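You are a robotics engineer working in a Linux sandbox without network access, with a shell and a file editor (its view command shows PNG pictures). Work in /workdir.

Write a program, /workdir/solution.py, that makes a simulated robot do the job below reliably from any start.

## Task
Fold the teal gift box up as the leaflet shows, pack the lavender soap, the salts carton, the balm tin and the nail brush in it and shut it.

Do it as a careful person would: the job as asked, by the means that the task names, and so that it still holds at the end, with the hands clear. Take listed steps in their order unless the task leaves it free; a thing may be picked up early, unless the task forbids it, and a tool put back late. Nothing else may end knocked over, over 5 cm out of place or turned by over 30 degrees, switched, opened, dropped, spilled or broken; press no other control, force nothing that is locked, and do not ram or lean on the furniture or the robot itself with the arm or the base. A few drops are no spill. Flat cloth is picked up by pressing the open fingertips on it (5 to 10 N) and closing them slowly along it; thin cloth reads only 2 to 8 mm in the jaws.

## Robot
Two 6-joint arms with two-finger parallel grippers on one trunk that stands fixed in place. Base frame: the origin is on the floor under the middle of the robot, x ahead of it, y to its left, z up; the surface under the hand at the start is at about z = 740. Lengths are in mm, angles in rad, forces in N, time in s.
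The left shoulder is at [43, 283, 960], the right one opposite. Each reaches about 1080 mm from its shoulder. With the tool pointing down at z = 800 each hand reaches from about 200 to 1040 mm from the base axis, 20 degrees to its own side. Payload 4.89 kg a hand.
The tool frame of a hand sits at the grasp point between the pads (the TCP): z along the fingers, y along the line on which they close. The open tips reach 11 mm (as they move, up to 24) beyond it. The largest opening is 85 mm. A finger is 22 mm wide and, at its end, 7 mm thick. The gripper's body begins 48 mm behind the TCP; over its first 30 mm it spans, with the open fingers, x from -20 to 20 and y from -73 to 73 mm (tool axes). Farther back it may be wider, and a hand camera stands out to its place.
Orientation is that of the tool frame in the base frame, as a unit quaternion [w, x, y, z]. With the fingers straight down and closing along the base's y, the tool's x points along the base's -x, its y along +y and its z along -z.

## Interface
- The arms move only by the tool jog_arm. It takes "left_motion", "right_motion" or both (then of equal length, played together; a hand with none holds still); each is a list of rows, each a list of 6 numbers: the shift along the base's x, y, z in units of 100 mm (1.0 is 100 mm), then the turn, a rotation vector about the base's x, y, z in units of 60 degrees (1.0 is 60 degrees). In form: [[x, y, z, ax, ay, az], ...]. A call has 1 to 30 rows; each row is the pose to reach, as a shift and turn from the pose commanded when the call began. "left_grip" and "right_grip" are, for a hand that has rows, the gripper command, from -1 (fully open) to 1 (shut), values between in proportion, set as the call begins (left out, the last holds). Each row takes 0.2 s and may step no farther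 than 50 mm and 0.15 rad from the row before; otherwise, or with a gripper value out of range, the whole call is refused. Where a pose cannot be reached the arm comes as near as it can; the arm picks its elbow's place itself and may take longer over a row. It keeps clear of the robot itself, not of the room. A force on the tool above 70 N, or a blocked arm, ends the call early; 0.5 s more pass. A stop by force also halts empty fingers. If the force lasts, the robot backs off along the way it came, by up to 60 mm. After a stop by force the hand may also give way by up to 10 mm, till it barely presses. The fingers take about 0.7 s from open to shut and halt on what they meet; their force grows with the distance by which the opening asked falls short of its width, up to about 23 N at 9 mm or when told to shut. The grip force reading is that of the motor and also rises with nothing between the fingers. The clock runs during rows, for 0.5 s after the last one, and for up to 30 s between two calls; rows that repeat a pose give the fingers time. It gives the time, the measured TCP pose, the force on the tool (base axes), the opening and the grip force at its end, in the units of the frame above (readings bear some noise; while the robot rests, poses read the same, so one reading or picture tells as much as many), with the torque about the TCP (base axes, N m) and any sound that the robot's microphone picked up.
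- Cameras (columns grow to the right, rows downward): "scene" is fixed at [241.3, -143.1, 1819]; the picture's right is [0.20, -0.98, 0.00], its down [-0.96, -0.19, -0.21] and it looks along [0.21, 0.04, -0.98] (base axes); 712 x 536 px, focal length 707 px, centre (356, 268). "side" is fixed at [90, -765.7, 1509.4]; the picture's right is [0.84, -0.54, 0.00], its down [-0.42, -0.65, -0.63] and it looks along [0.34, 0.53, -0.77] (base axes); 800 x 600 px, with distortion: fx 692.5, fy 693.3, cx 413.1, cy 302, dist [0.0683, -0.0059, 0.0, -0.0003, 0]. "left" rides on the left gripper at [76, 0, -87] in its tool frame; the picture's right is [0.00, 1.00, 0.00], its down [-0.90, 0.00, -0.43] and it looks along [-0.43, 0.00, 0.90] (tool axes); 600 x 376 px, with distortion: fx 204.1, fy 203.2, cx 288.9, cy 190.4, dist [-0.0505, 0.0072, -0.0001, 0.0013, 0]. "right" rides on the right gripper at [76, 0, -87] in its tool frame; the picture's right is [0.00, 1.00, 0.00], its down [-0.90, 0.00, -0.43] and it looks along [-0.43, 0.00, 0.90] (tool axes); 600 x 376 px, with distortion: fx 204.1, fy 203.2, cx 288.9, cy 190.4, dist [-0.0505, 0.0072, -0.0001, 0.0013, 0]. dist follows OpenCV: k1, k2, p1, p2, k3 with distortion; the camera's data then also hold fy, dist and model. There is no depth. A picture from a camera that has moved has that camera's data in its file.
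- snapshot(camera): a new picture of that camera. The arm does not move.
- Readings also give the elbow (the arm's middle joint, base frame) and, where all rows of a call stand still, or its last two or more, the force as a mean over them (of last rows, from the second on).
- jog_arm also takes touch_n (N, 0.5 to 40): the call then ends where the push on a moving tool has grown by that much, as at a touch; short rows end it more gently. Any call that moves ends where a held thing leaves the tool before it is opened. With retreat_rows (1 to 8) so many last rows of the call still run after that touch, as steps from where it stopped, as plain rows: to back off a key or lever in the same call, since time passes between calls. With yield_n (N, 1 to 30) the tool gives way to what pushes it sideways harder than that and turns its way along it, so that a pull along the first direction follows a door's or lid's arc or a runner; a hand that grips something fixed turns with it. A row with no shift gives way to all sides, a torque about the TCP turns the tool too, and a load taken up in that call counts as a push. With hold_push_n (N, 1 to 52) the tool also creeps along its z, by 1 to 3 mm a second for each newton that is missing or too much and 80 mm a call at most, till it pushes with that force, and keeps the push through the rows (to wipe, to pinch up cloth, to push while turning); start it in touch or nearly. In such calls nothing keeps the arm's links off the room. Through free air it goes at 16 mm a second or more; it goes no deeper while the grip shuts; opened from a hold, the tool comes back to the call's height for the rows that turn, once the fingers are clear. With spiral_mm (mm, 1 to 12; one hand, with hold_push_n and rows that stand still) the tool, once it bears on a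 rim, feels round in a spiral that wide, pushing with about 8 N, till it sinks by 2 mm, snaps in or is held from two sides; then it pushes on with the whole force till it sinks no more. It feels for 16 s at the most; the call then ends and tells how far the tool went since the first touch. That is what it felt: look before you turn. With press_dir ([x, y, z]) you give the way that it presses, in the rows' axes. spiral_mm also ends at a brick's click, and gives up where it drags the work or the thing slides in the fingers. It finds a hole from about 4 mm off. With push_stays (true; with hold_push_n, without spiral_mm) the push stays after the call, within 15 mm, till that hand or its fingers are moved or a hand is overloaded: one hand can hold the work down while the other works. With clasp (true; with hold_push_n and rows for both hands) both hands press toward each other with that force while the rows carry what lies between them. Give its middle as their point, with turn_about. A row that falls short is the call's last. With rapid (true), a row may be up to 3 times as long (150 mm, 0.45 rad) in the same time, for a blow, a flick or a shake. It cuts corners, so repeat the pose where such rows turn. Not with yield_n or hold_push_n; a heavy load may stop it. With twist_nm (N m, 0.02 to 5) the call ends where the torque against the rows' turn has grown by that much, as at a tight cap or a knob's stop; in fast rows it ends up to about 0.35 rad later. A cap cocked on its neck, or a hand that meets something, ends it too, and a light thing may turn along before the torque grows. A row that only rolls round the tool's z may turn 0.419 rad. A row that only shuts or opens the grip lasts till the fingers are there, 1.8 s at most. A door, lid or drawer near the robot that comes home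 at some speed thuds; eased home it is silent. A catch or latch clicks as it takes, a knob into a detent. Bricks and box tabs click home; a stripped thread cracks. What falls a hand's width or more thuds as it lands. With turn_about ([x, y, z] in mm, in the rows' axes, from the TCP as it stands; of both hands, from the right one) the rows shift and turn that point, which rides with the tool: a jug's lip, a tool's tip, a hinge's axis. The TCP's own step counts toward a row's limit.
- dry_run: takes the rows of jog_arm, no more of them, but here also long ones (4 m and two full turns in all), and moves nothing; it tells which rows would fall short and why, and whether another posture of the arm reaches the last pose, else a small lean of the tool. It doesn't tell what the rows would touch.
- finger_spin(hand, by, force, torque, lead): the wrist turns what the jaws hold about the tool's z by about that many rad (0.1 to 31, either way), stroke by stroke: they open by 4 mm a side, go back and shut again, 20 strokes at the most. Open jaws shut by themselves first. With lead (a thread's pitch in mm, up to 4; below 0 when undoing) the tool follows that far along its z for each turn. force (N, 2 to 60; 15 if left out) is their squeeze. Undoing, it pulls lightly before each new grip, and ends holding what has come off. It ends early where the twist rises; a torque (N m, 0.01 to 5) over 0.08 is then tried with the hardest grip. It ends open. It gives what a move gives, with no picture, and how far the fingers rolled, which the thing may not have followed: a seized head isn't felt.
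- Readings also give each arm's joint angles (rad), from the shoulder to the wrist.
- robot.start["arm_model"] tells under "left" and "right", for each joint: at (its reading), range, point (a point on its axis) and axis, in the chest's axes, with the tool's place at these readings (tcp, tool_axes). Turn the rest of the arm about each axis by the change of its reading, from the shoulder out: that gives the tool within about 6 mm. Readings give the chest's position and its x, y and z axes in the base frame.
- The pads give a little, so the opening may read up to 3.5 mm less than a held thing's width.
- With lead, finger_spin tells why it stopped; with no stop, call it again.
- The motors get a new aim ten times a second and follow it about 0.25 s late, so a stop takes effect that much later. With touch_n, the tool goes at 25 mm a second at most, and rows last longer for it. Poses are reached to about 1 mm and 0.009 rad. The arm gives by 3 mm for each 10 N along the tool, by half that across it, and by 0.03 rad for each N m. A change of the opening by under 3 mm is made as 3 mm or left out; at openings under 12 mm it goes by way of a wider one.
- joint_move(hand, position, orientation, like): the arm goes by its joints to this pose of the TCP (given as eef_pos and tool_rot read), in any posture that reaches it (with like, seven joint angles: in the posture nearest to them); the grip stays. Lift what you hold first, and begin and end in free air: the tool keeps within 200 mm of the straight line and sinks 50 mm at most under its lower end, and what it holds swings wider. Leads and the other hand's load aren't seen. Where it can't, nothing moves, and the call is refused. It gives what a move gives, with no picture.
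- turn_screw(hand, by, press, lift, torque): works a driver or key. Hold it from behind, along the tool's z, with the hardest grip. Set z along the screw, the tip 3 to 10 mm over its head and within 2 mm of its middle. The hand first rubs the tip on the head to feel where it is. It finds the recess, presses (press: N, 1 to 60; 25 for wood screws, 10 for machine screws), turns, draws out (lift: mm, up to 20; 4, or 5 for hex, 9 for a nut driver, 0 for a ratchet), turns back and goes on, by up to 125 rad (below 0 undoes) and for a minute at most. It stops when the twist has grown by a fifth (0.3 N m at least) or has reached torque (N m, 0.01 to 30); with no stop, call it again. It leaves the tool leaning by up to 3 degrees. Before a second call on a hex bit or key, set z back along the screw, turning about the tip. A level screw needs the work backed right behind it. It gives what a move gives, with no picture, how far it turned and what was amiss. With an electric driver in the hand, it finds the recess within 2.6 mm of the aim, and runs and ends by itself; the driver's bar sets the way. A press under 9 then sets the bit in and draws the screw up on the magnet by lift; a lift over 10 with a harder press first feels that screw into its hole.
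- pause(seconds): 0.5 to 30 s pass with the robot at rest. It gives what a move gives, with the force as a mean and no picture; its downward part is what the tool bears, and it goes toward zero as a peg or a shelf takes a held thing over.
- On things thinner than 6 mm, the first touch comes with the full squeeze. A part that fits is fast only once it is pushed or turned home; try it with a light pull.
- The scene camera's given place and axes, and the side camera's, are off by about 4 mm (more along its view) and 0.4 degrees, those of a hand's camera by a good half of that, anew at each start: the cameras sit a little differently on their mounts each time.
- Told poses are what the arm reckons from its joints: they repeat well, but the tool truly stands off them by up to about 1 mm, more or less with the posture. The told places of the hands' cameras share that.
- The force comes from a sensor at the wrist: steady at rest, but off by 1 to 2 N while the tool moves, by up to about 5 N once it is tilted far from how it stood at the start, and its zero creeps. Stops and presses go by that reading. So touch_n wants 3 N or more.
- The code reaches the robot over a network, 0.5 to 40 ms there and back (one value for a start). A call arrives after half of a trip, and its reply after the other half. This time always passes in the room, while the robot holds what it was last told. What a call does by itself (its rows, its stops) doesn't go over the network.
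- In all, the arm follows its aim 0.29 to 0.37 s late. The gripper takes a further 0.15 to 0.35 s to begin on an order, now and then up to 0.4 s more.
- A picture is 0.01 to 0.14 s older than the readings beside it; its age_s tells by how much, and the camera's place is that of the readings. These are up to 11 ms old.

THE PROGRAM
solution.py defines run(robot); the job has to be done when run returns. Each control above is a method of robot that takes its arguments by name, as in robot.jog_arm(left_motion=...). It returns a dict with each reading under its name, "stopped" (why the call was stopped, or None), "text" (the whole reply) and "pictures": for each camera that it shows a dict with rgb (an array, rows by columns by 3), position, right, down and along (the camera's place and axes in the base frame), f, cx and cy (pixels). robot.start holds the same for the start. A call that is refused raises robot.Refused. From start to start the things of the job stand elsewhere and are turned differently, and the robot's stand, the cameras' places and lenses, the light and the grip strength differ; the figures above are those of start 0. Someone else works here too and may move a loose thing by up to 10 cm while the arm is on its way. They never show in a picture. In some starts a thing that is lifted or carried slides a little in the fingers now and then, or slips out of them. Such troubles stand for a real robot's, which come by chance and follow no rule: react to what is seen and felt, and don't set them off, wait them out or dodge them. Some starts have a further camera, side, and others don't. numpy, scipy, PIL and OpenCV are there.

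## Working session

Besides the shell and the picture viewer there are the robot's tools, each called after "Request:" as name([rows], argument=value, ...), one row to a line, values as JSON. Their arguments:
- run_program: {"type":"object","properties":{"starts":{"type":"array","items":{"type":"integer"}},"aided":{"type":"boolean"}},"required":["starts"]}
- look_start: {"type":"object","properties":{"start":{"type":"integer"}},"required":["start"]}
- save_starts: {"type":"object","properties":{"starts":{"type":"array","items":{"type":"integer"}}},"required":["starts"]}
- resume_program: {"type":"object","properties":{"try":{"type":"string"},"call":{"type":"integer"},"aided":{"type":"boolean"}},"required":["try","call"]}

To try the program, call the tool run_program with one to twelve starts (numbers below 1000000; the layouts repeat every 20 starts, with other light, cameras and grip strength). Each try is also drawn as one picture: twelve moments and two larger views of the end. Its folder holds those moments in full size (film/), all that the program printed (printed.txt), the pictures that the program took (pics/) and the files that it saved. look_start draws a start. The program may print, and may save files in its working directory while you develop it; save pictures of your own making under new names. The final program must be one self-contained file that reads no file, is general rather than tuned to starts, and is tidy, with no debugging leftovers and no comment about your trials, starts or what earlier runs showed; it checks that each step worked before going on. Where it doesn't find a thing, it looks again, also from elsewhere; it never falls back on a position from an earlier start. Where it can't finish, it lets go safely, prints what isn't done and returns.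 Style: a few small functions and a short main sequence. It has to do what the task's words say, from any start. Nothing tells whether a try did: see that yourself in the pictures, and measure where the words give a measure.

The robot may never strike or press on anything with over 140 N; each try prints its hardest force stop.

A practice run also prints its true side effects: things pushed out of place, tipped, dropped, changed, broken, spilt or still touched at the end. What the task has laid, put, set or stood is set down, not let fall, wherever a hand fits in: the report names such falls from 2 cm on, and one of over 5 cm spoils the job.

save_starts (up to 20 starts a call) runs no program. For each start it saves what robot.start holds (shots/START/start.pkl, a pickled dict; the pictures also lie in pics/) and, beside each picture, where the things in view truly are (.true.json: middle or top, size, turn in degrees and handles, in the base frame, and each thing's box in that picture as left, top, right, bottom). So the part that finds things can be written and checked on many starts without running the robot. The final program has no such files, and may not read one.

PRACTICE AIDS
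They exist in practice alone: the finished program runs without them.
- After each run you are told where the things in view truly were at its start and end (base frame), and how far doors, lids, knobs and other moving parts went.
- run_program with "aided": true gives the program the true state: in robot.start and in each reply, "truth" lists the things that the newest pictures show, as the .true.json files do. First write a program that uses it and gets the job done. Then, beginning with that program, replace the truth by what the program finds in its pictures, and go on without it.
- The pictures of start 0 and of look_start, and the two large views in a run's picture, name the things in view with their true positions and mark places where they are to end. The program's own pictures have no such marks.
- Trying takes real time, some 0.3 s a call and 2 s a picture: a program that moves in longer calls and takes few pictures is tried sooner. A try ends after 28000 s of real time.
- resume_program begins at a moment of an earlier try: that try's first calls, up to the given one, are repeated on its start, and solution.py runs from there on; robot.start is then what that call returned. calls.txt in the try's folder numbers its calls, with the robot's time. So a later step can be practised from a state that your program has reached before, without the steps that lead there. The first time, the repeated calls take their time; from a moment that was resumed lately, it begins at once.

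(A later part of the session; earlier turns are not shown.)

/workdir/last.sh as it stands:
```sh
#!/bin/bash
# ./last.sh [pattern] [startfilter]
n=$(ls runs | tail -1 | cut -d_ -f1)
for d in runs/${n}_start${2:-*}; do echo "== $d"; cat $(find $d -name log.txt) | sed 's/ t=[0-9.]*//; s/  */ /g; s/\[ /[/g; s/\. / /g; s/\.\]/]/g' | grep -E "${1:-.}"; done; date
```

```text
truly, parts that move: teal gift box left back ear turns from 90 (shut) to 0 (open) degrees: 0 at the start, -55 to 153.6 on the way, 89.4 at the end; teal gift box left side turns from 90 (shut) to 0 (open) degrees: -0 at the start, -0 to 153.8 on the way, 89.5 at the end; teal gift box left lid wing turns from 90 (shut) to 0 (open) degrees: 0 at the start, 0 to 158.9 on the way, 92.5 at the end; teal gift box left front ear turns from 90 (shut) to 0 (open) degrees: -0 at the start, -55.1 to 153.7 on the way, 89.6 at the end; teal gift box back wall turns from 90 (shut) to 0 (open) degrees: -0 at the start, -1.3 to 87.5 on the way, 87.5 at the end; teal gift box lid turns from 90 (shut) to 0 (open) degrees: 0 at the start, -0.3 to 93 on the way, 92 at the end; teal gift box front wall turns from 90 (shut) to 0 (open) degrees: -0 at the start, -0 to 90.5 on the way, 89.5 at the end; teal gift box wall top turns from 90 (shut) to 0 (open) degrees: -0 at the start, -0.1 to 98.2 on the way, 82.4 at the end
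The box is folded, packed and shut.

start 49: the program ran to its end; ended at 806 s after 337 calls; force stops 0; side effects: none; picture: runs/022_start49/film.png
truly, at the start (base frame, mm): teal gift box middle [461.0, 11.0, 741.0], turned -175.0 degrees; lavender soap middle [291.0, 201.0, 750.0], turned 81.0 degrees; teal gift box inside top [461.0, 9.0, 743.0], turned -175.0 degrees; salts carton middle [377.0, 381.0, 750.0], turned -48.0 degrees; balm tin middle [563.0, 310.0, 749.0], turned -73.0 degrees; nail brush middle [406.0, 285.0, 750.0], turned -100.0 degrees; teal gift box left side middle [568.0, 20.0, 741.0], turned to -0.0 degrees (shut 90.0, open 0.0); teal gift box left back ear middle [577.0, -86.0, 741.0], turned to 0.0 degrees (shut 90.0, open 0.0); teal gift box back wall middle [471.0, -96.0, 741.0], turned to -0.0 degrees (shut 90.0, open 0.0); teal gift box left front ear middle [559.0, 128.0, 741.0], turned to -0.0 degrees (shut 90.0, open 0.0); teal gift box left lid wing middle [576.0, -192.0, 741.0], turned to 0.0 degrees (shut 90.0, open 0.0); teal gift box front wall middle [452.0, 118.0, 741.0], turned to -0.0 degrees (shut 90.0, open 0.0); teal gift box lid middle [480.0, -197.0, 741.0], turned to 0.0 degrees (shut 90.0, open 0.0); gift box leaflet middle [705.0, 212.0, 873.0], turned -91.0 degrees; teal gift box right side middle [355.0, 2.0, 741.0], turned to -0.0 degrees (shut 90.0, open 0.0); teal gift box wall top middle [449.0, 147.0, 741.0], turned to -0.0 degrees (shut 90.0, open 0.0)
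truly, at the end (base frame, mm): teal gift box middle [427.0, -128.0, 741.0], turned 179.0 degrees; lavender soap middle [457.0, -112.0, 753.0], turned 89.0 degrees; teal gift box inside top [427.0, -130.0, 743.0], turned 179.0 degrees; salts carton middle [395.0, -105.0, 753.0], turned -1.0 degrees; balm tin middle [458.0, -173.0, 753.0], turned -164.0 degrees; nail brush middle [396.0, -166.0, 753.0], turned -1.0 degrees; teal gift box lid middle [427.0, -135.0, 792.0], turned to 93.0 degrees (shut 90.0, open 0.0); teal gift box left lid wing middle [503.0, -133.0, 772.0], turned to 91.9 degrees (shut 90.0, open 0.0); teal gift box left back ear middle [479.0, -208.0, 767.0], turned to 89.4 degrees (shut 90.0, open 0.0); teal gift box back wall middle [426.0, -211.0, 767.0], turned to 87.6 degrees (shut 90.0, open 0.0); teal gift box left side middle [509.0, -129.0, 767.0], turned to 89.5 degrees (shut 90.0, open 0.0); teal gift box wall top middle [428.0, -50.0, 793.0], turned to 82.8 degrees (shut 90.0, open 0.0); teal gift box right back ear middle [373.0, -206.0, 767.0], turned to 89.4 degrees (shut 90.0, open 0.0); teal gift box right lid wing middle [351.0, -131.0, 772.0], turned to 92.1 degrees (shut 90.0, open 0.0); teal gift box lid flap middle [428.0, -58.0, 770.0], turned to 86.8 degrees (shut 90.0, open 0.0); teal gift box left front ear middle [480.0, -51.0, 767.0], turned to 89.6 degrees (shut 90.0, open 0.0)
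truly, parts that move: teal gift box left side turns from 90 (shut) to 0 (open) degrees: -0 at the start, -0 to 153.4 on the way, 89.5 at the end; teal gift box left back ear turns from 90 (shut) to 0 (open) degrees: 0 at the start, -53.6 to 153.9 on the way, 89.4 at the end; teal gift box back wall turns from 90 (shut) to 0 (open) degrees: -0 at the start, -1.2 to 87.6 on the way, 87.6 at the end; teal gift box left front ear turns from 90 (shut) to 0 (open) degrees: -0 at the start, -53.6 to 154 on the way, 89.6 at the end; teal gift box left lid wing turns from 90 (shut) to 0 (open) degrees: 0 at the start, 0 to 157.8 on the way, 91.9 at the end; teal gift box front wall turns from 90 (shut) to 0 (open) degrees: -0 at the start, -0 to 90.5 on the way, 89.5 at the end; teal gift box lid turns from 90 (shut) to 0 (open) degrees: 0 at the start, -0.3 to 93.1 on the way, 93 at the end; teal gift box right side turns from 90 (shut) to 0 (open) degrees: -0 at the start, -0 to 154.5 on the way, 89.5 at the end
The box is folded, packed and shut.
```

```bash
cd /workdir; ./last.sh 'BEND|WATCH' | paste - - - | cut -c1-220; for s in 4 14 10; do echo == $s;  ./last.sh . $s | sed -n '/STEP lid #/,$p' | cut -c1-170 | head -24; done
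```

```text
== runs/022_start10	BEND 136	WATCH | bw=46.1 lid=42.3 flap=74.4 | bw=46.1 lid=42.3 flap=74.4 | bw=46.1 lid=42.3 flap=74.4 | bw=46.1 lid=42.3 flap=74.4 | bw=46.1 lid=42.3 flap=74.4
== runs/022_start11	BEND 142	WATCH | bw=42.7 lid=27.3 flap=64.7 | bw=42.7 lid=27.3 flap=64.7 | bw=42.7 lid=27.3 flap=64.7 | bw=42.7 lid=27.3 flap=64.7 | bw=42.7 lid=27.3 flap=64.7
== runs/022_start13	BEND 136	WATCH | bw=36.3 lid=-0.4 flap=73.2 | bw=36.3 lid=-0.4 flap=73.2 | bw=36.3 lid=-0.4 flap=73.2 | bw=36.3 lid=-0.4 flap=73.2 | bw=36.3 lid=-0.4 flap=73.2
== runs/022_start14	BEND 148	WATCH | bw=41.6 lid=24.2 flap=67.5 | bw=41.6 lid=24.2 flap=67.5 | bw=41.6 lid=24.2 flap=67.5 | bw=41.6 lid=24.2 flap=67.5 | bw=41.6 lid=24.2 flap=67.5
== runs/022_start16	BEND 136	WATCH | bw=42.0 lid=26.3 flap=61.2 | bw=42.0 lid=26.3 flap=61.2 | bw=42.0 lid=26.3 flap=61.2 | bw=42.0 lid=26.3 flap=61.2 | bw=42.0 lid=26.3 flap=61.2
== runs/022_start18	BEND 142	WATCH | bw=87.6 lid=93.4 flap=86.4 | bw=87.6 lid=93.4 flap=86.4 | bw=87.6 lid=93.4 flap=86.4 | bw=87.6 lid=93.4 flap=86.4 | bw=87.6 lid=93.4 flap=86.4
== runs/022_start19	BEND 142	WATCH | bw=42.0 lid=25.4 flap=64.4 | bw=42.0 lid=25.4 flap=64.4 | bw=42.0 lid=25.4 flap=64.4 | bw=42.0 lid=25.4 flap=64.4 | bw=42.0 lid=25.4 flap=64.4
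== runs/022_start4	BEND 142	WATCH | bw=42.3 lid=25.3 flap=64.6 | bw=42.3 lid=25.3 flap=64.6 | bw=42.3 lid=25.3 flap=64.6 | bw=42.3 lid=25.3 flap=64.6 | bw=42.3 lid=25.3 flap=64.6
== runs/022_start49	BEND 148	WATCH | bw=87.6 lid=93.0 flap=86.8 | bw=87.6 lid=93.0 flap=86.8 | bw=87.6 lid=93.0 flap=86.8 | bw=87.6 lid=93.0 flap=86.8 | bw=87.6 lid=93.0 flap=86.8
== runs/022_start5	BEND 142	WATCH | bw=41.8 lid=24.6 flap=63.8 | bw=41.8 lid=24.6 flap=63.8 | bw=41.8 lid=24.6 flap=63.8 | bw=41.8 lid=24.6 flap=63.8 | bw=41.8 lid=24.6 flap=63.8
== runs/022_start55	BEND 142	WATCH | bw=87.5 lid=92.0 flap=87.6 | bw=87.5 lid=92.0 flap=87.6 | bw=87.5 lid=92.0 flap=87.6 | bw=87.5 lid=92.0 flap=87.6 | bw=87.5 lid=92.0 flap=87.6
== runs/022_start6	BEND 136	WATCH | bw=41.9 lid=25.4 flap=62.1 | bw=41.9 lid=25.4 flap=62.1 | bw=41.9 lid=25.4 flap=62.1 | bw=41.9 lid=25.4 flap=62.1 | bw=41.9 lid=25.4 flap=62.1
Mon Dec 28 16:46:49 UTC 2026		
== 4
STEP lid #304
 [press:504] #305 l:-39,80,134 F1,2,-1 r:25,-260,240 F-1,0,0 w62
 [press:505] #306 l:-38,80,64 F0,2,-1
 [press:507] #307 l:-38,80,58 F-1,3,9
 [press:512] #308 l:-38,80,58 F-1,3,13
 [shut:796] #309 l:F1,2,12 r:22,-222,119 F-1,0,0 w62
 [shut:797] #310 l:F1,2,12 r:21,-54,196 F-1,-1,0 w62 lid=6
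 !#311 ["stopped in row 13 (right hand): the force on the tool changed by as much as was asked; the commanded pose now lies on the row's li"]
 [shut:798] #312 l:-38,80,56 F1,5,7 box(3,-1,2) lid=56 flap=74
 [shut:798] #312 l:F1,5,7 r:22,57,129 F0,-1,2 w62 box(3,-1,2)
 [let_go:405] #313 l:-39,81,109 F-3,6,-4 box(6,-4,7) flap=50
 [let_go:405] #314 r:24,55,131 F4,-5,4 w63 box(6,-4,7)
LOOK #317 share 0.45 far 45
LOOK #317 share 0.71 far 200 at 198,-210,13 err 25.2,-105.8,-0.6 bw=54/42 lid=55/25 flap=76/65
SAY The lid is not done yet: the lid caught on something.
 [press:504] #318 l:-39,80,134 F1,2,-1 r:25,-260,241 F-1,0,0 w62 box(0,109,1) bw=42 lid=25 flap=65
 [press:505] #319 l:-38,79,64 F0,2,-1 box(0,109,1)
 [press:507] #320 l:-38,80,53 F1,1,-1 box(0,109,1)
 [press:512] #321 l:-38,79,50 F1,2,-1 box(0,109,1)
 [press:512] #322 l:-38,79,45 F1,3,-1 box(0,109,1)
 [press:512] #323 l:-38,80,39 F1,2,-1 box(0,109,1)
 [let_go:405] #324 l:-38,80,111 F0,2,-1 box(0,109,1)
 [let_go:405] #325 r:25,-261,240 F0,0,0 w62 box(0,109,1)
LOOK #328 share 0.66 far 45 at 194,-193,14 err 21.4,-88.7,-0.3 bw=53/42 lid=48/25 flap=76/65
== 14
STEP lid #346
 [press:504] #347 l:-38,80,134 F1,-2,-1 r:25,-260,240 F0,3,1 w62
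 [press:505] #348 l:-38,80,64 F1,-2,-1
 [press:507] #349 l:-37,80,59 F0,-1,13
 [press:512] #350 l:-37,80,59 F1,-3,14
 [shut:796] #351 l:F0,-3,14 r:22,-222,119 F1,3,1 w62
 [shut:797] #352 l:F1,-3,13 r:22,-54,196 F1,2,1 w62 lid=6
 !#353 ["stopped in row 13 (right hand): the force on the tool changed by as much as was asked; the commanded pose now lies on the row's li"]
 [shut:798] #354 l:-38,80,59 F0,-1,16 lid=55
 [shut:798] #354 l:F0,-1,16 r:21,56,130 F2,2,1 w62
 [let_go:405] #355 l:-39,82,107 F-3,3,-4 box(4,-0,5) lid=53 flap=62
 [let_go:405] #356 r:23,55,132 F5,-3,6 w63 box(4,-0,5)
LOOK #359 share 0.58 far 45
LOOK #359 share 0.50 far 200
LOOK #361 share 0.62 far 45 at 174,-160,7 err 3.0,-38.9,-0.2 bw=38/42? lid=49/24 flap=80/68
SAY The lid is not done yet: the lid caught on something.
 [press:504] #362 l:-38,81,133 F1,-1,-1 r:25,-260,241 F1,3,1 w62 box(2,39,0) flap=68
 [press:505] #363 l:-38,80,62 F2,-2,-1 box(2,39,0) bw=42
 [press:507] #364 l:-38,80,52 F1,-2,-1 box(2,39,0)
 [press:512] #365 l:-38,80,48 F1,-2,0 box(2,39,0)
 [press:512] #366 l:-38,80,43 F1,-2,-1 box(2,39,0)
 [press:512] #367 l:-38,80,38 F1,-1,-1 box(2,39,0)
 [let_go:405] #368 l:-38,80,109 F1,-1,-2 box(2,39,0)
 [let_go:405] #369 r:25,-260,240 F1,3,1 w62 box(2,39,0)
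== 10
STEP lid #309
 [press:504] #310 l:-37,80,133 F-1,0,-1 r:25,-260,239 F1,-1,0 w62
 [press:505] #311 l:-38,80,63 F0,0,-1
 [press:507] #312 l:-38,80,58 F-1,2,12
 [press:512] #313 l:-38,80,58 F0,0,13
 [shut:796] #314 l:F-1,0,13 r:22,-220,119 F1,-1,0 w62
 [shut:797] #315 l:F0,1,14 r:22,-54,196 F1,-2,0 w63 lid=6
 [shut:798] #316 l:F-1,7,8 r:23,59,126 F1,-6,7 w64 box(2,-0,2) lid=58 flap=70
 [tuck:787] #317 l:F0,0,-1 r:22,24,102 F0,0,1 w63 box(4,-11,3) lid=69 flap=80
 [tuck:789] #318 l:F0,0,-1 r:22,33,78 F-1,0,3 w63 box(4,-11,3) lid=78 flap=82
 !#319 ["stopped in row 1 (right hand): the force on the tool changed by as much as was asked; the commanded pose now lies on the row's lin"]
 [tuck:790] #319 l:F0,0,-1 r:23,34,78 F-1,1,4 w62 box(4,-11,3) flap=85
 [tuck:787] #320 l:F0,0,-1 r:21,17,98 F1,1,1 w61 box(3,-19,2) lid=72 flap=78
 [tuck:789] #321 l:F0,1,-1 r:21,25,76 F-2,0,9 w62 box(4,-20,2) lid=79 flap=76
 !#322 ["stopped in row 1 (right hand): the force on the tool changed by as much as was asked; the commanded pose now lies on the row's lin"]
 [tuck:790] #322 l:F0,1,-1 r:22,25,76 F0,1,4 w63 box(4,-21,2)
 !#323 ["stopped in row 1 (right hand): the force on the tool changed by as much as was asked; the commanded pose now lies on the row's lin"]
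 [tuck:787] #323 l:F0,0,-1 r:23,24,77 F1,-1,1 w63 box(4,-22,2)
 [let_go:405] #324 l:F-1,0,-1 r:22,25,110 F1,-1,0 w62 box(4,-22,2) lid=65
 [let_go:405] #325 l:-38,80,110 F-1,0,-2 box(4,-22,2)
LOOK #328 share 0.63 far 45 at 168,-188,1 err 0.5,-35.0,-0.0 bw=49/46 lid=52/42
SAY The lid is not done yet: the lid caught on something.
 [press:504] #329 l:-38,80,134 F-1,0,-1 r:24,-259,240 F0,-1,0 w62 box(0,35,0) lid=42
 [press:505] #330 l:-38,80,64 F0,0,-1 box(0,35,0) bw=46
```

```bash
cd /workdir; ls; wc -l src/*; cat build.sh last.sh
```

```text
build.sh
dev
final.py
last.sh
pics
runs
shots
solution.py
src
start0
v
   32 src/a_base.py
   78 src/b_model.py
  115 src/c_see.py
   60 src/d_things.py
  120 src/e_move.py
   89 src/f_look.py
  221 src/g_fold.py
   90 src/h_pack.py
   71 src/i_main.py
  876 total
#!/bin/bash
# ./build.sh [final]
cd /workdir
cat src/[a-i]_*.py > final.py
if [ "$1" = final ]; then cp final.py solution.py; else cat final.py dev/tail.py $1 > solution.py; fi
#!/bin/bash
# ./last.sh [pattern] [startfilter]
n=$(ls runs | tail -1 | cut -d_ -f1)
for d in runs/${n}_start${2:-*}; do echo "== $d"; cat $(find $d -name log.txt) | sed 's/ t=[0-9.]*//; s/  */ /g; s/\[ /[/g; s/\. / /g; s/\.\]/]/g' | grep -E "${1:-.}"; done; date
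```

```bash
cd /workdir; cat src/a_base.py src/b_model.py src/c_see.py src/d_things.py
```

```text
"""Folds the teal gift box, packs the four things in it and shuts it.

Lengths are in mm, angles in degrees, forces in N. The box's own frame lies on the table under the middle of
its bottom: +x points away from the robot ("far"), +y to the front wall, -y to the lid.
"""
import re
from contextlib import suppress

import cv2
import numpy as np
from scipy.ndimage import map_coordinates
from scipy.optimize import least_squares
from scipy.spatial.transform import Rotation

TABLE = 740.0
HANDS = ("left", "right")


class Trouble(Exception):
    """A step did not work."""


def sin(degrees):
    return np.sin(np.radians(degrees))


def cos(degrees):
    return np.cos(np.radians(degrees))


def turn(x, y, z):
    return Rotation.from_rotvec(np.radians([x, y, z]))


# ---------------------------------------------------------------- the box

def blank():
    """The panels as they lie flat. Name: (parent, a point on the crease, the way out from it, the outline)."""
    def whole(*half):
        return [*half, *[(-x, y) for x, y in half[::-1]]]

    def dotted(corners):
        sides = zip(corners, np.roll(corners, -1, 0))
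        return np.concatenate([np.linspace(a, b, int(np.linalg.norm(b - a) / 7) + 1, endpoint=False) for a, b in sides])

    panels = {
        "bottom": (None, (0, 0), (0, 1), whole((81.5, -81.5), (81.5, 81.5))),
        "front wall": ("bottom", (0, 81.5), (0, 1), whole((82, 81.5), (82, 132.8))),
        "wall top": ("front wall", (0, 132.8), (0, 1), whole((80, 132.8), (80, 139.4))),
        "inner wall": ("wall top", (0, 139.4), (0, 1), whole((79, 139.4), (76, 189), (60, 189), (58, 192), (32, 192), (30, 189))),
        "back wall": ("bottom", (0, -81.5), (0, -1), whole((82, -81.5), (82, -132.7))),
        "lid": ("back wall", (0, -132.7), (0, -1), whole((77, -132.7), (77, -285.5))),
        "lid flap": ("lid", (0, -285.5), (0, -1), whole((72, -285.5), (60, -328))),
    }
    side = [(81.5, -78.3), (132.6, -78.3), (132.6, 78.3), (81.5, 78.3)]
    ear = [(85, 78.3), (131, 78.3), (131, 116), (121, 137), (85, 137)]
    wing = [(77, -138), (87, -141.7), (96, -147.7), (105, -157.7), (113, -170), (119.5, -183), (119.5, -262), (77, -278.5)]
    for where, sx in (("far", 1), ("near", -1)):
        panels[where + " side"] = ("bottom", (81.5 * sx, 0), (sx, 0), np.multiply(side, (sx, 1)))
        panels[where + " wing"] = ("lid", (77 * sx, 0), (sx, 0), np.multiply(wing, (sx, 1)))
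        for end, sy in (("front", 1), ("back", -1)):
            panels[f"{where} {end} ear"] = (where + " side", (0, 78.3 * sy), (0, sy), np.multiply(ear, (sx, sy)))
    return {name: (*panel[:3], dotted(panel[3])) for name, panel in panels.items()}


PANELS = blank()

THINGS = {  # length, width and height; its place in the box: x, y and heading
    "lavender soap": ((72, 44, 21), (30, 17, 90)),
    "salts carton": ((70, 40, 20), (-33, 22, 180)),
    "balm tin": ((41, 41, 19), (31, -45, 90)),
    "nail brush": ((70, 30, 21), (-32, -39, 180)),
}


class Box:
    """Where the box lies on the table, and how far each panel is turned up."""

    def __init__(self, x, y, yaw, angles):
        self.x, self.y, self.yaw, self.angles = x, y, yaw, angles

    def but(self, changes):
        """A copy with other values for some of x, y, yaw and the angles."""
        angles = {name: changes.get(name, angle) for name, angle in self.angles.items()}
        return Box(*(changes.get(name, self[name]) for name in ("x", "y", "yaw")), angles)

    def __getitem__(self, name):
        return self.angles[name] if name in self.angles else getattr(self, name)

    def along(self, x, y, z=0):
        """A vector of the box's frame in the base's axes."""
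        return turn(0, 0, self.yaw).apply([x, y, z])

    def inward(self, x, y):
        """A place on the table in the box's frame."""
        return turn(0, 0, -self.yaw).apply([x - self.x, y - self.y, 0])[:2]

    def pose(self, x, y, z, side, lean_x=0, lean_y=0, opening=0):
        """A hand's pose (see tcp_of), given in the box's frame."""
        return np.array([*(self.along(x, y, z) + [self.x, self.y, TABLE]), side + self.yaw,
                         *self.along(lean_x, lean_y)[:2], opening])

    def faces(self, eye):
        """The outline of each panel's face that is turned to the eye, in the base frame."""
        placed = {None: (turn(0, 0, self.yaw).as_matrix(), np.array([self.x, self.y, TABLE + 1.5]))}
        for name, (parent, crease, way, outline) in PANELS.items():
            (rot, at), crease = placed[parent], np.array([*crease, 0])
            turned = rot @ turn(*np.multiply((way[1], -way[0], 0), self.angles[name])).as_matrix()
            rot, at = placed[name] = turned, at + (rot - turned) @ crease
            yield outline @ rot.T[:2] + at + rot[:, 2] * 1.5 * np.sign(rot[:, 2] @ (eye - at))


# ---------------------------------------------------------------- seeing

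def balanced(rgb):
    """Takes out the camera's brightness and colour cast, by way of the table's wood."""
    for palest in (0.12, 0.28):  # at first, paper in warm light passes for wood
        hue, saturation, value = cv2.split(cv2.cvtColor(rgb, cv2.COLOR_RGB2HSV))
        wood = (abs(hue - 35) < 22) & (palest < saturation) & (saturation < 0.6) & (value > 0.5 * np.percentile(value, 95))
        if wood.any():
            rgb = rgb * np.float32([180, 150, 112] / np.median(rgb[wood], 0))
    return rgb


def filled(mask, gap=5):
    return cv2.morphologyEx(mask.astype("u1"), cv2.MORPH_CLOSE, cv2.getStructuringElement(cv2.MORPH_ELLIPSE, (gap, gap)))


class View:
    """A picture of a hand's camera. `mount` corrects the camera's place: a shift and a turn in its own axes."""

    def __init__(self, picture, mount=np.zeros(6)):
        self.picture, self.rgb = picture, balanced(picture["rgb"].astype("f4"))
        self.remount(mount)
        r, g, b = cv2.split(cv2.GaussianBlur(self.rgb, (0, 0), 0.7))
        cyan = np.minimum((g + b) / 2, 1.1 * np.minimum(g, b))
        self.teal = filled(cyan - r > 5 + 0.1 * cyan)
        u, v = np.meshgrid(np.arange(r.shape[1]) - picture["cx"], np.arange(r.shape[0]) - picture["cy"])
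        u, v = np.abs(u / picture["f"]), v / picture["fy"]
        self.clear = (u > 0.2) & (v < 0.16 + 0.5 * u) | (v < 0.03)  # not hidden by the shut fingers
        inside, outside = (cv2.distanceTransform(m, cv2.DIST_L2, 0) for m in (self.teal, 1 - self.teal))
        self.off_teal = cv2.GaussianBlur(outside - inside + self.teal - 0.5, (0, 0), 1.0)

    def remount(self, mount):
        axes = np.array([self.picture[name] for name in ("right", "down", "along")])
        self.eye = self.picture["position"] + mount[:3] @ axes
        self.axes = turn(*mount[3:]).as_matrix() @ axes

    def pixels(self, points):
        """Columns and rows of points of the base frame."""
        p = self.picture
        x, y, depth = np.moveaxis((points - self.eye) @ self.axes.T, -1, 0)
        x, y = x / np.maximum(depth, 20), y / np.maximum(depth, 20)
        k1, k2, p1, p2, _ = p["dist"]
        r2 = np.minimum(x * x + y * y, 4)
        bent = 1 + k1 * r2 + k2 * r2 ** 2 + 2 * (p1 * y + p2 * x)
        return np.stack([(x * bent + p2 * r2) * p["f"] + p["cx"], (y * bent + p1 * r2) * p["fy"] + p["cy"]], -1)

    def plan(self, x, y, z, half, grain):
        """The picture laid flat at this height round (x, y), `grain` mm a pixel; black where it shows nothing."""
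        steps = np.arange(-half, half + 1, grain)
        xs, ys = np.meshgrid(x + steps, y + steps)
        at = self.pixels(np.dstack([xs, ys, np.full(xs.shape, TABLE + z)])).astype("f4")
        return cv2.remap(self.rgb * self.clear[..., None], at, None, cv2.INTER_LINEAR), xs, ys

    def outlines(self, box):
        """Pixels along the rim of each panel."""
        return [self.pixels(face) for face in box.faces(self.eye)]

    def drawn(self, box):
        mask = np.zeros_like(self.teal)
        for outline in self.outlines(box):
            cv2.fillPoly(mask, [np.int32(outline * 16)], 1, shift=4)
        return filled(mask)

    def overlap(self, box):
        """The teal pixels that the box covers, less the others that it covers."""
        covered = self.teal[(self.drawn(box) > 0) & self.clear]
        return 2 * int(covered.sum()) - len(covered)

    def rim(self, box):
        """Which of the outlines' points lie in clear view, on the edge of the box's picture."""
        at = np.concatenate(self.outlines(box)).T[::-1]
        depth = cv2.distanceTransform(self.drawn(box), cv2.DIST_L2, 0)
        clear = cv2.erode(self.clear.astype("u1"), np.ones((9, 9), "u1"), borderValue=0)
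        return (map_coordinates(depth, at, order=1) < 1.7) & (map_coordinates(clear, at, order=0) > 0)

    def misses(self, box, rim):
        """By how many pixels those points miss the edge of the teal."""
        at = np.concatenate(self.outlines(box))[rim].T[::-1]
        return map_coordinates(self.off_teal, at, order=1, mode="nearest")


def scan(view, box, ranges):
    """Tries each of the named values over its range, in turn, and keeps what covers the teal best."""
    for name, steps in ranges:
        step = max(steps, key=lambda step: view.overlap(box.but({name: box[name] + step})) - abs(step))
        box = box.but({name: box[name] + step})
    return box


def fit(views, box, doubts, mount=None):
    """Lays the box's outline on the teal's edge. `doubts` tells how far each value may be off.
    Given a mount, fits that as well. Returns the box, the mount and the share of the outline that fits."""
    spread = np.r_[list(doubts.values()), [] if mount is None else [3, 3, 3, 0.3, 0.3, 0.3]]

    def tried(steps):
        steps = steps * spread
        for view in views if mount is not None else ():
            view.remount(mount + steps[-6:])
        return box.but({name: box[name] + step for name, step in zip(doubts, steps)})

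    def misses(steps):
        now = tried(steps)
        return np.concatenate([view.misses(now, rim) for view, rim in zip(views, rims)])

    def costs(steps, soft):
        return np.r_[soft * np.arctan(misses(steps) / soft), 1.5 * steps]

    steps = np.zeros(len(spread))
    for soft in (6, 2.5, 1.2):
        rims = [view.rim(tried(steps)) for view in views]
        steps = least_squares(costs, steps, args=(soft,), max_nfev=15, xtol=1e-3).x
    good = np.abs(misses(steps)) < 2
    return tried(steps), None if mount is None else mount + (steps * spread)[-6:], good.sum() / max(len(good), 60)


def colours(rgb):
    """Where a balanced picture has the colour of each thing, and of wood. The brush's is also the table's."""
    hue, saturation, value = cv2.split(cv2.cvtColor(rgb, cv2.COLOR_RGB2HSV))
    wood = (abs(hue - 33) < 11) & (abs(saturation - 0.42) < 0.24) & (saturation * value > 24)
    return {"lavender soap": (abs(hue - 286) < 40) & (saturation > 0.1) & (value > 40),
            "salts carton": (abs(hue - 21) < 14) & (saturation > 0.2 + 0.012 * hue) & (saturation * value > 70),
            "balm tin": ((hue > 328) | (hue < 14)) & (abs(saturation - 0.34) < 0.22) & (value > 90),
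            "nail brush": wood & (saturation > 0.32), "wood": wood}


def by_colour(view, name, x, y, half):
    """The middle and heading of a patch of the thing's colour and size near (x, y), or None."""
    length, width, height = THINGS[name][0]
    rgb, xs, ys = view.plan(x, y, 0.8 * height + 1, half + 45, 1)
    mask = cv2.morphologyEx(colours(rgb)[name].astype("u1"), cv2.MORPH_OPEN, np.ones((3, 3), "u1"))
    label = 31 if name in ("lavender soap", "salts carton") else 5
    count, patches = cv2.connectedComponents(filled(mask, label))
    found = []
    for i in range(1, count):
        points = cv2.findNonZero(np.uint8(patches == i))
        (u, v), sides, heading = cv2.minAreaRect(points)
        miss = max(0.7 * abs(max(sides) - length), abs(min(sides) - width))
        if miss < 8 and len(points) > 0.7 * sides[0] * sides[1]:
            found.append((miss, xs[0, 0] + u, ys[0, 0] + v, heading + 90 * (sides[0] < sides[1])))
    return min(found)[1:] if found else None


def by_shadow(view, name, x, y, half):
    """The middle and heading of a wooden thing near (x, y), told from the table by the shadow round its rim."""
    length, width, height = THINGS[name][0]
    rgb, xs, ys = view.plan(x, y, height, half + 45, 1)
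    wood = cv2.erode(np.float32(colours(rgb)["wood"]), np.ones((7, 7)))
    red, _, blue = cv2.split(cv2.GaussianBlur(np.log(rgb + 8), (0, 0), 1.3))
    slopes = [np.gradient(shade) for shade in (red / 0.03, (red - blue) / 0.025)]
    across, down = np.mgrid[-45:46, -45:46][::-1]

    def side(heading, off, size):
        """How much of a rim that faces this way falls off in light or in colour."""
        c, s = cos(heading), sin(heading)
        fall = np.tanh(sum(np.maximum(-c * dx - s * dy, 0) for dy, dx in slopes) ** 2) * wood
        line = np.exp(-(across * c + down * s - off) ** 2 / 3) * (abs(down * c - across * s) < 0.45 * size)
        return cv2.filter2D(np.float32(fall), -1, np.float32(line / line.sum()))

    best = (0,)
    for heading in range(0, 180, 3):
        sides = [side(heading + 90 * i, (length, width)[i % 2] / 2, (width, length)[i % 2]) for i in range(4)]
        score = np.prod(np.add(sides, 0.15), 0) ** 0.25 * (np.maximum(abs(xs - x), abs(ys - y)) < half) - 0.15
        at = score.argmax()
        best = max(best, (score.flat[at], xs.flat[at], ys.flat[at], heading))
    return best[1:] if best[0] > 0.38 else None


def table_edge(view):
    """The x of the table's near edge."""
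    rgb, xs, _ = view.plan(*view.eye[:2], 0, 200, 1)
    wood = colours(rgb)["wood"] & (rgb[..., 0] > 95)
    share = wood.sum(0) / ((rgb.any(2) & ~(rgb[..., 0] < 0.8 * rgb[..., 1])).sum(0) + 20)
    return xs[0, np.argmax(share > 0.4)]
```

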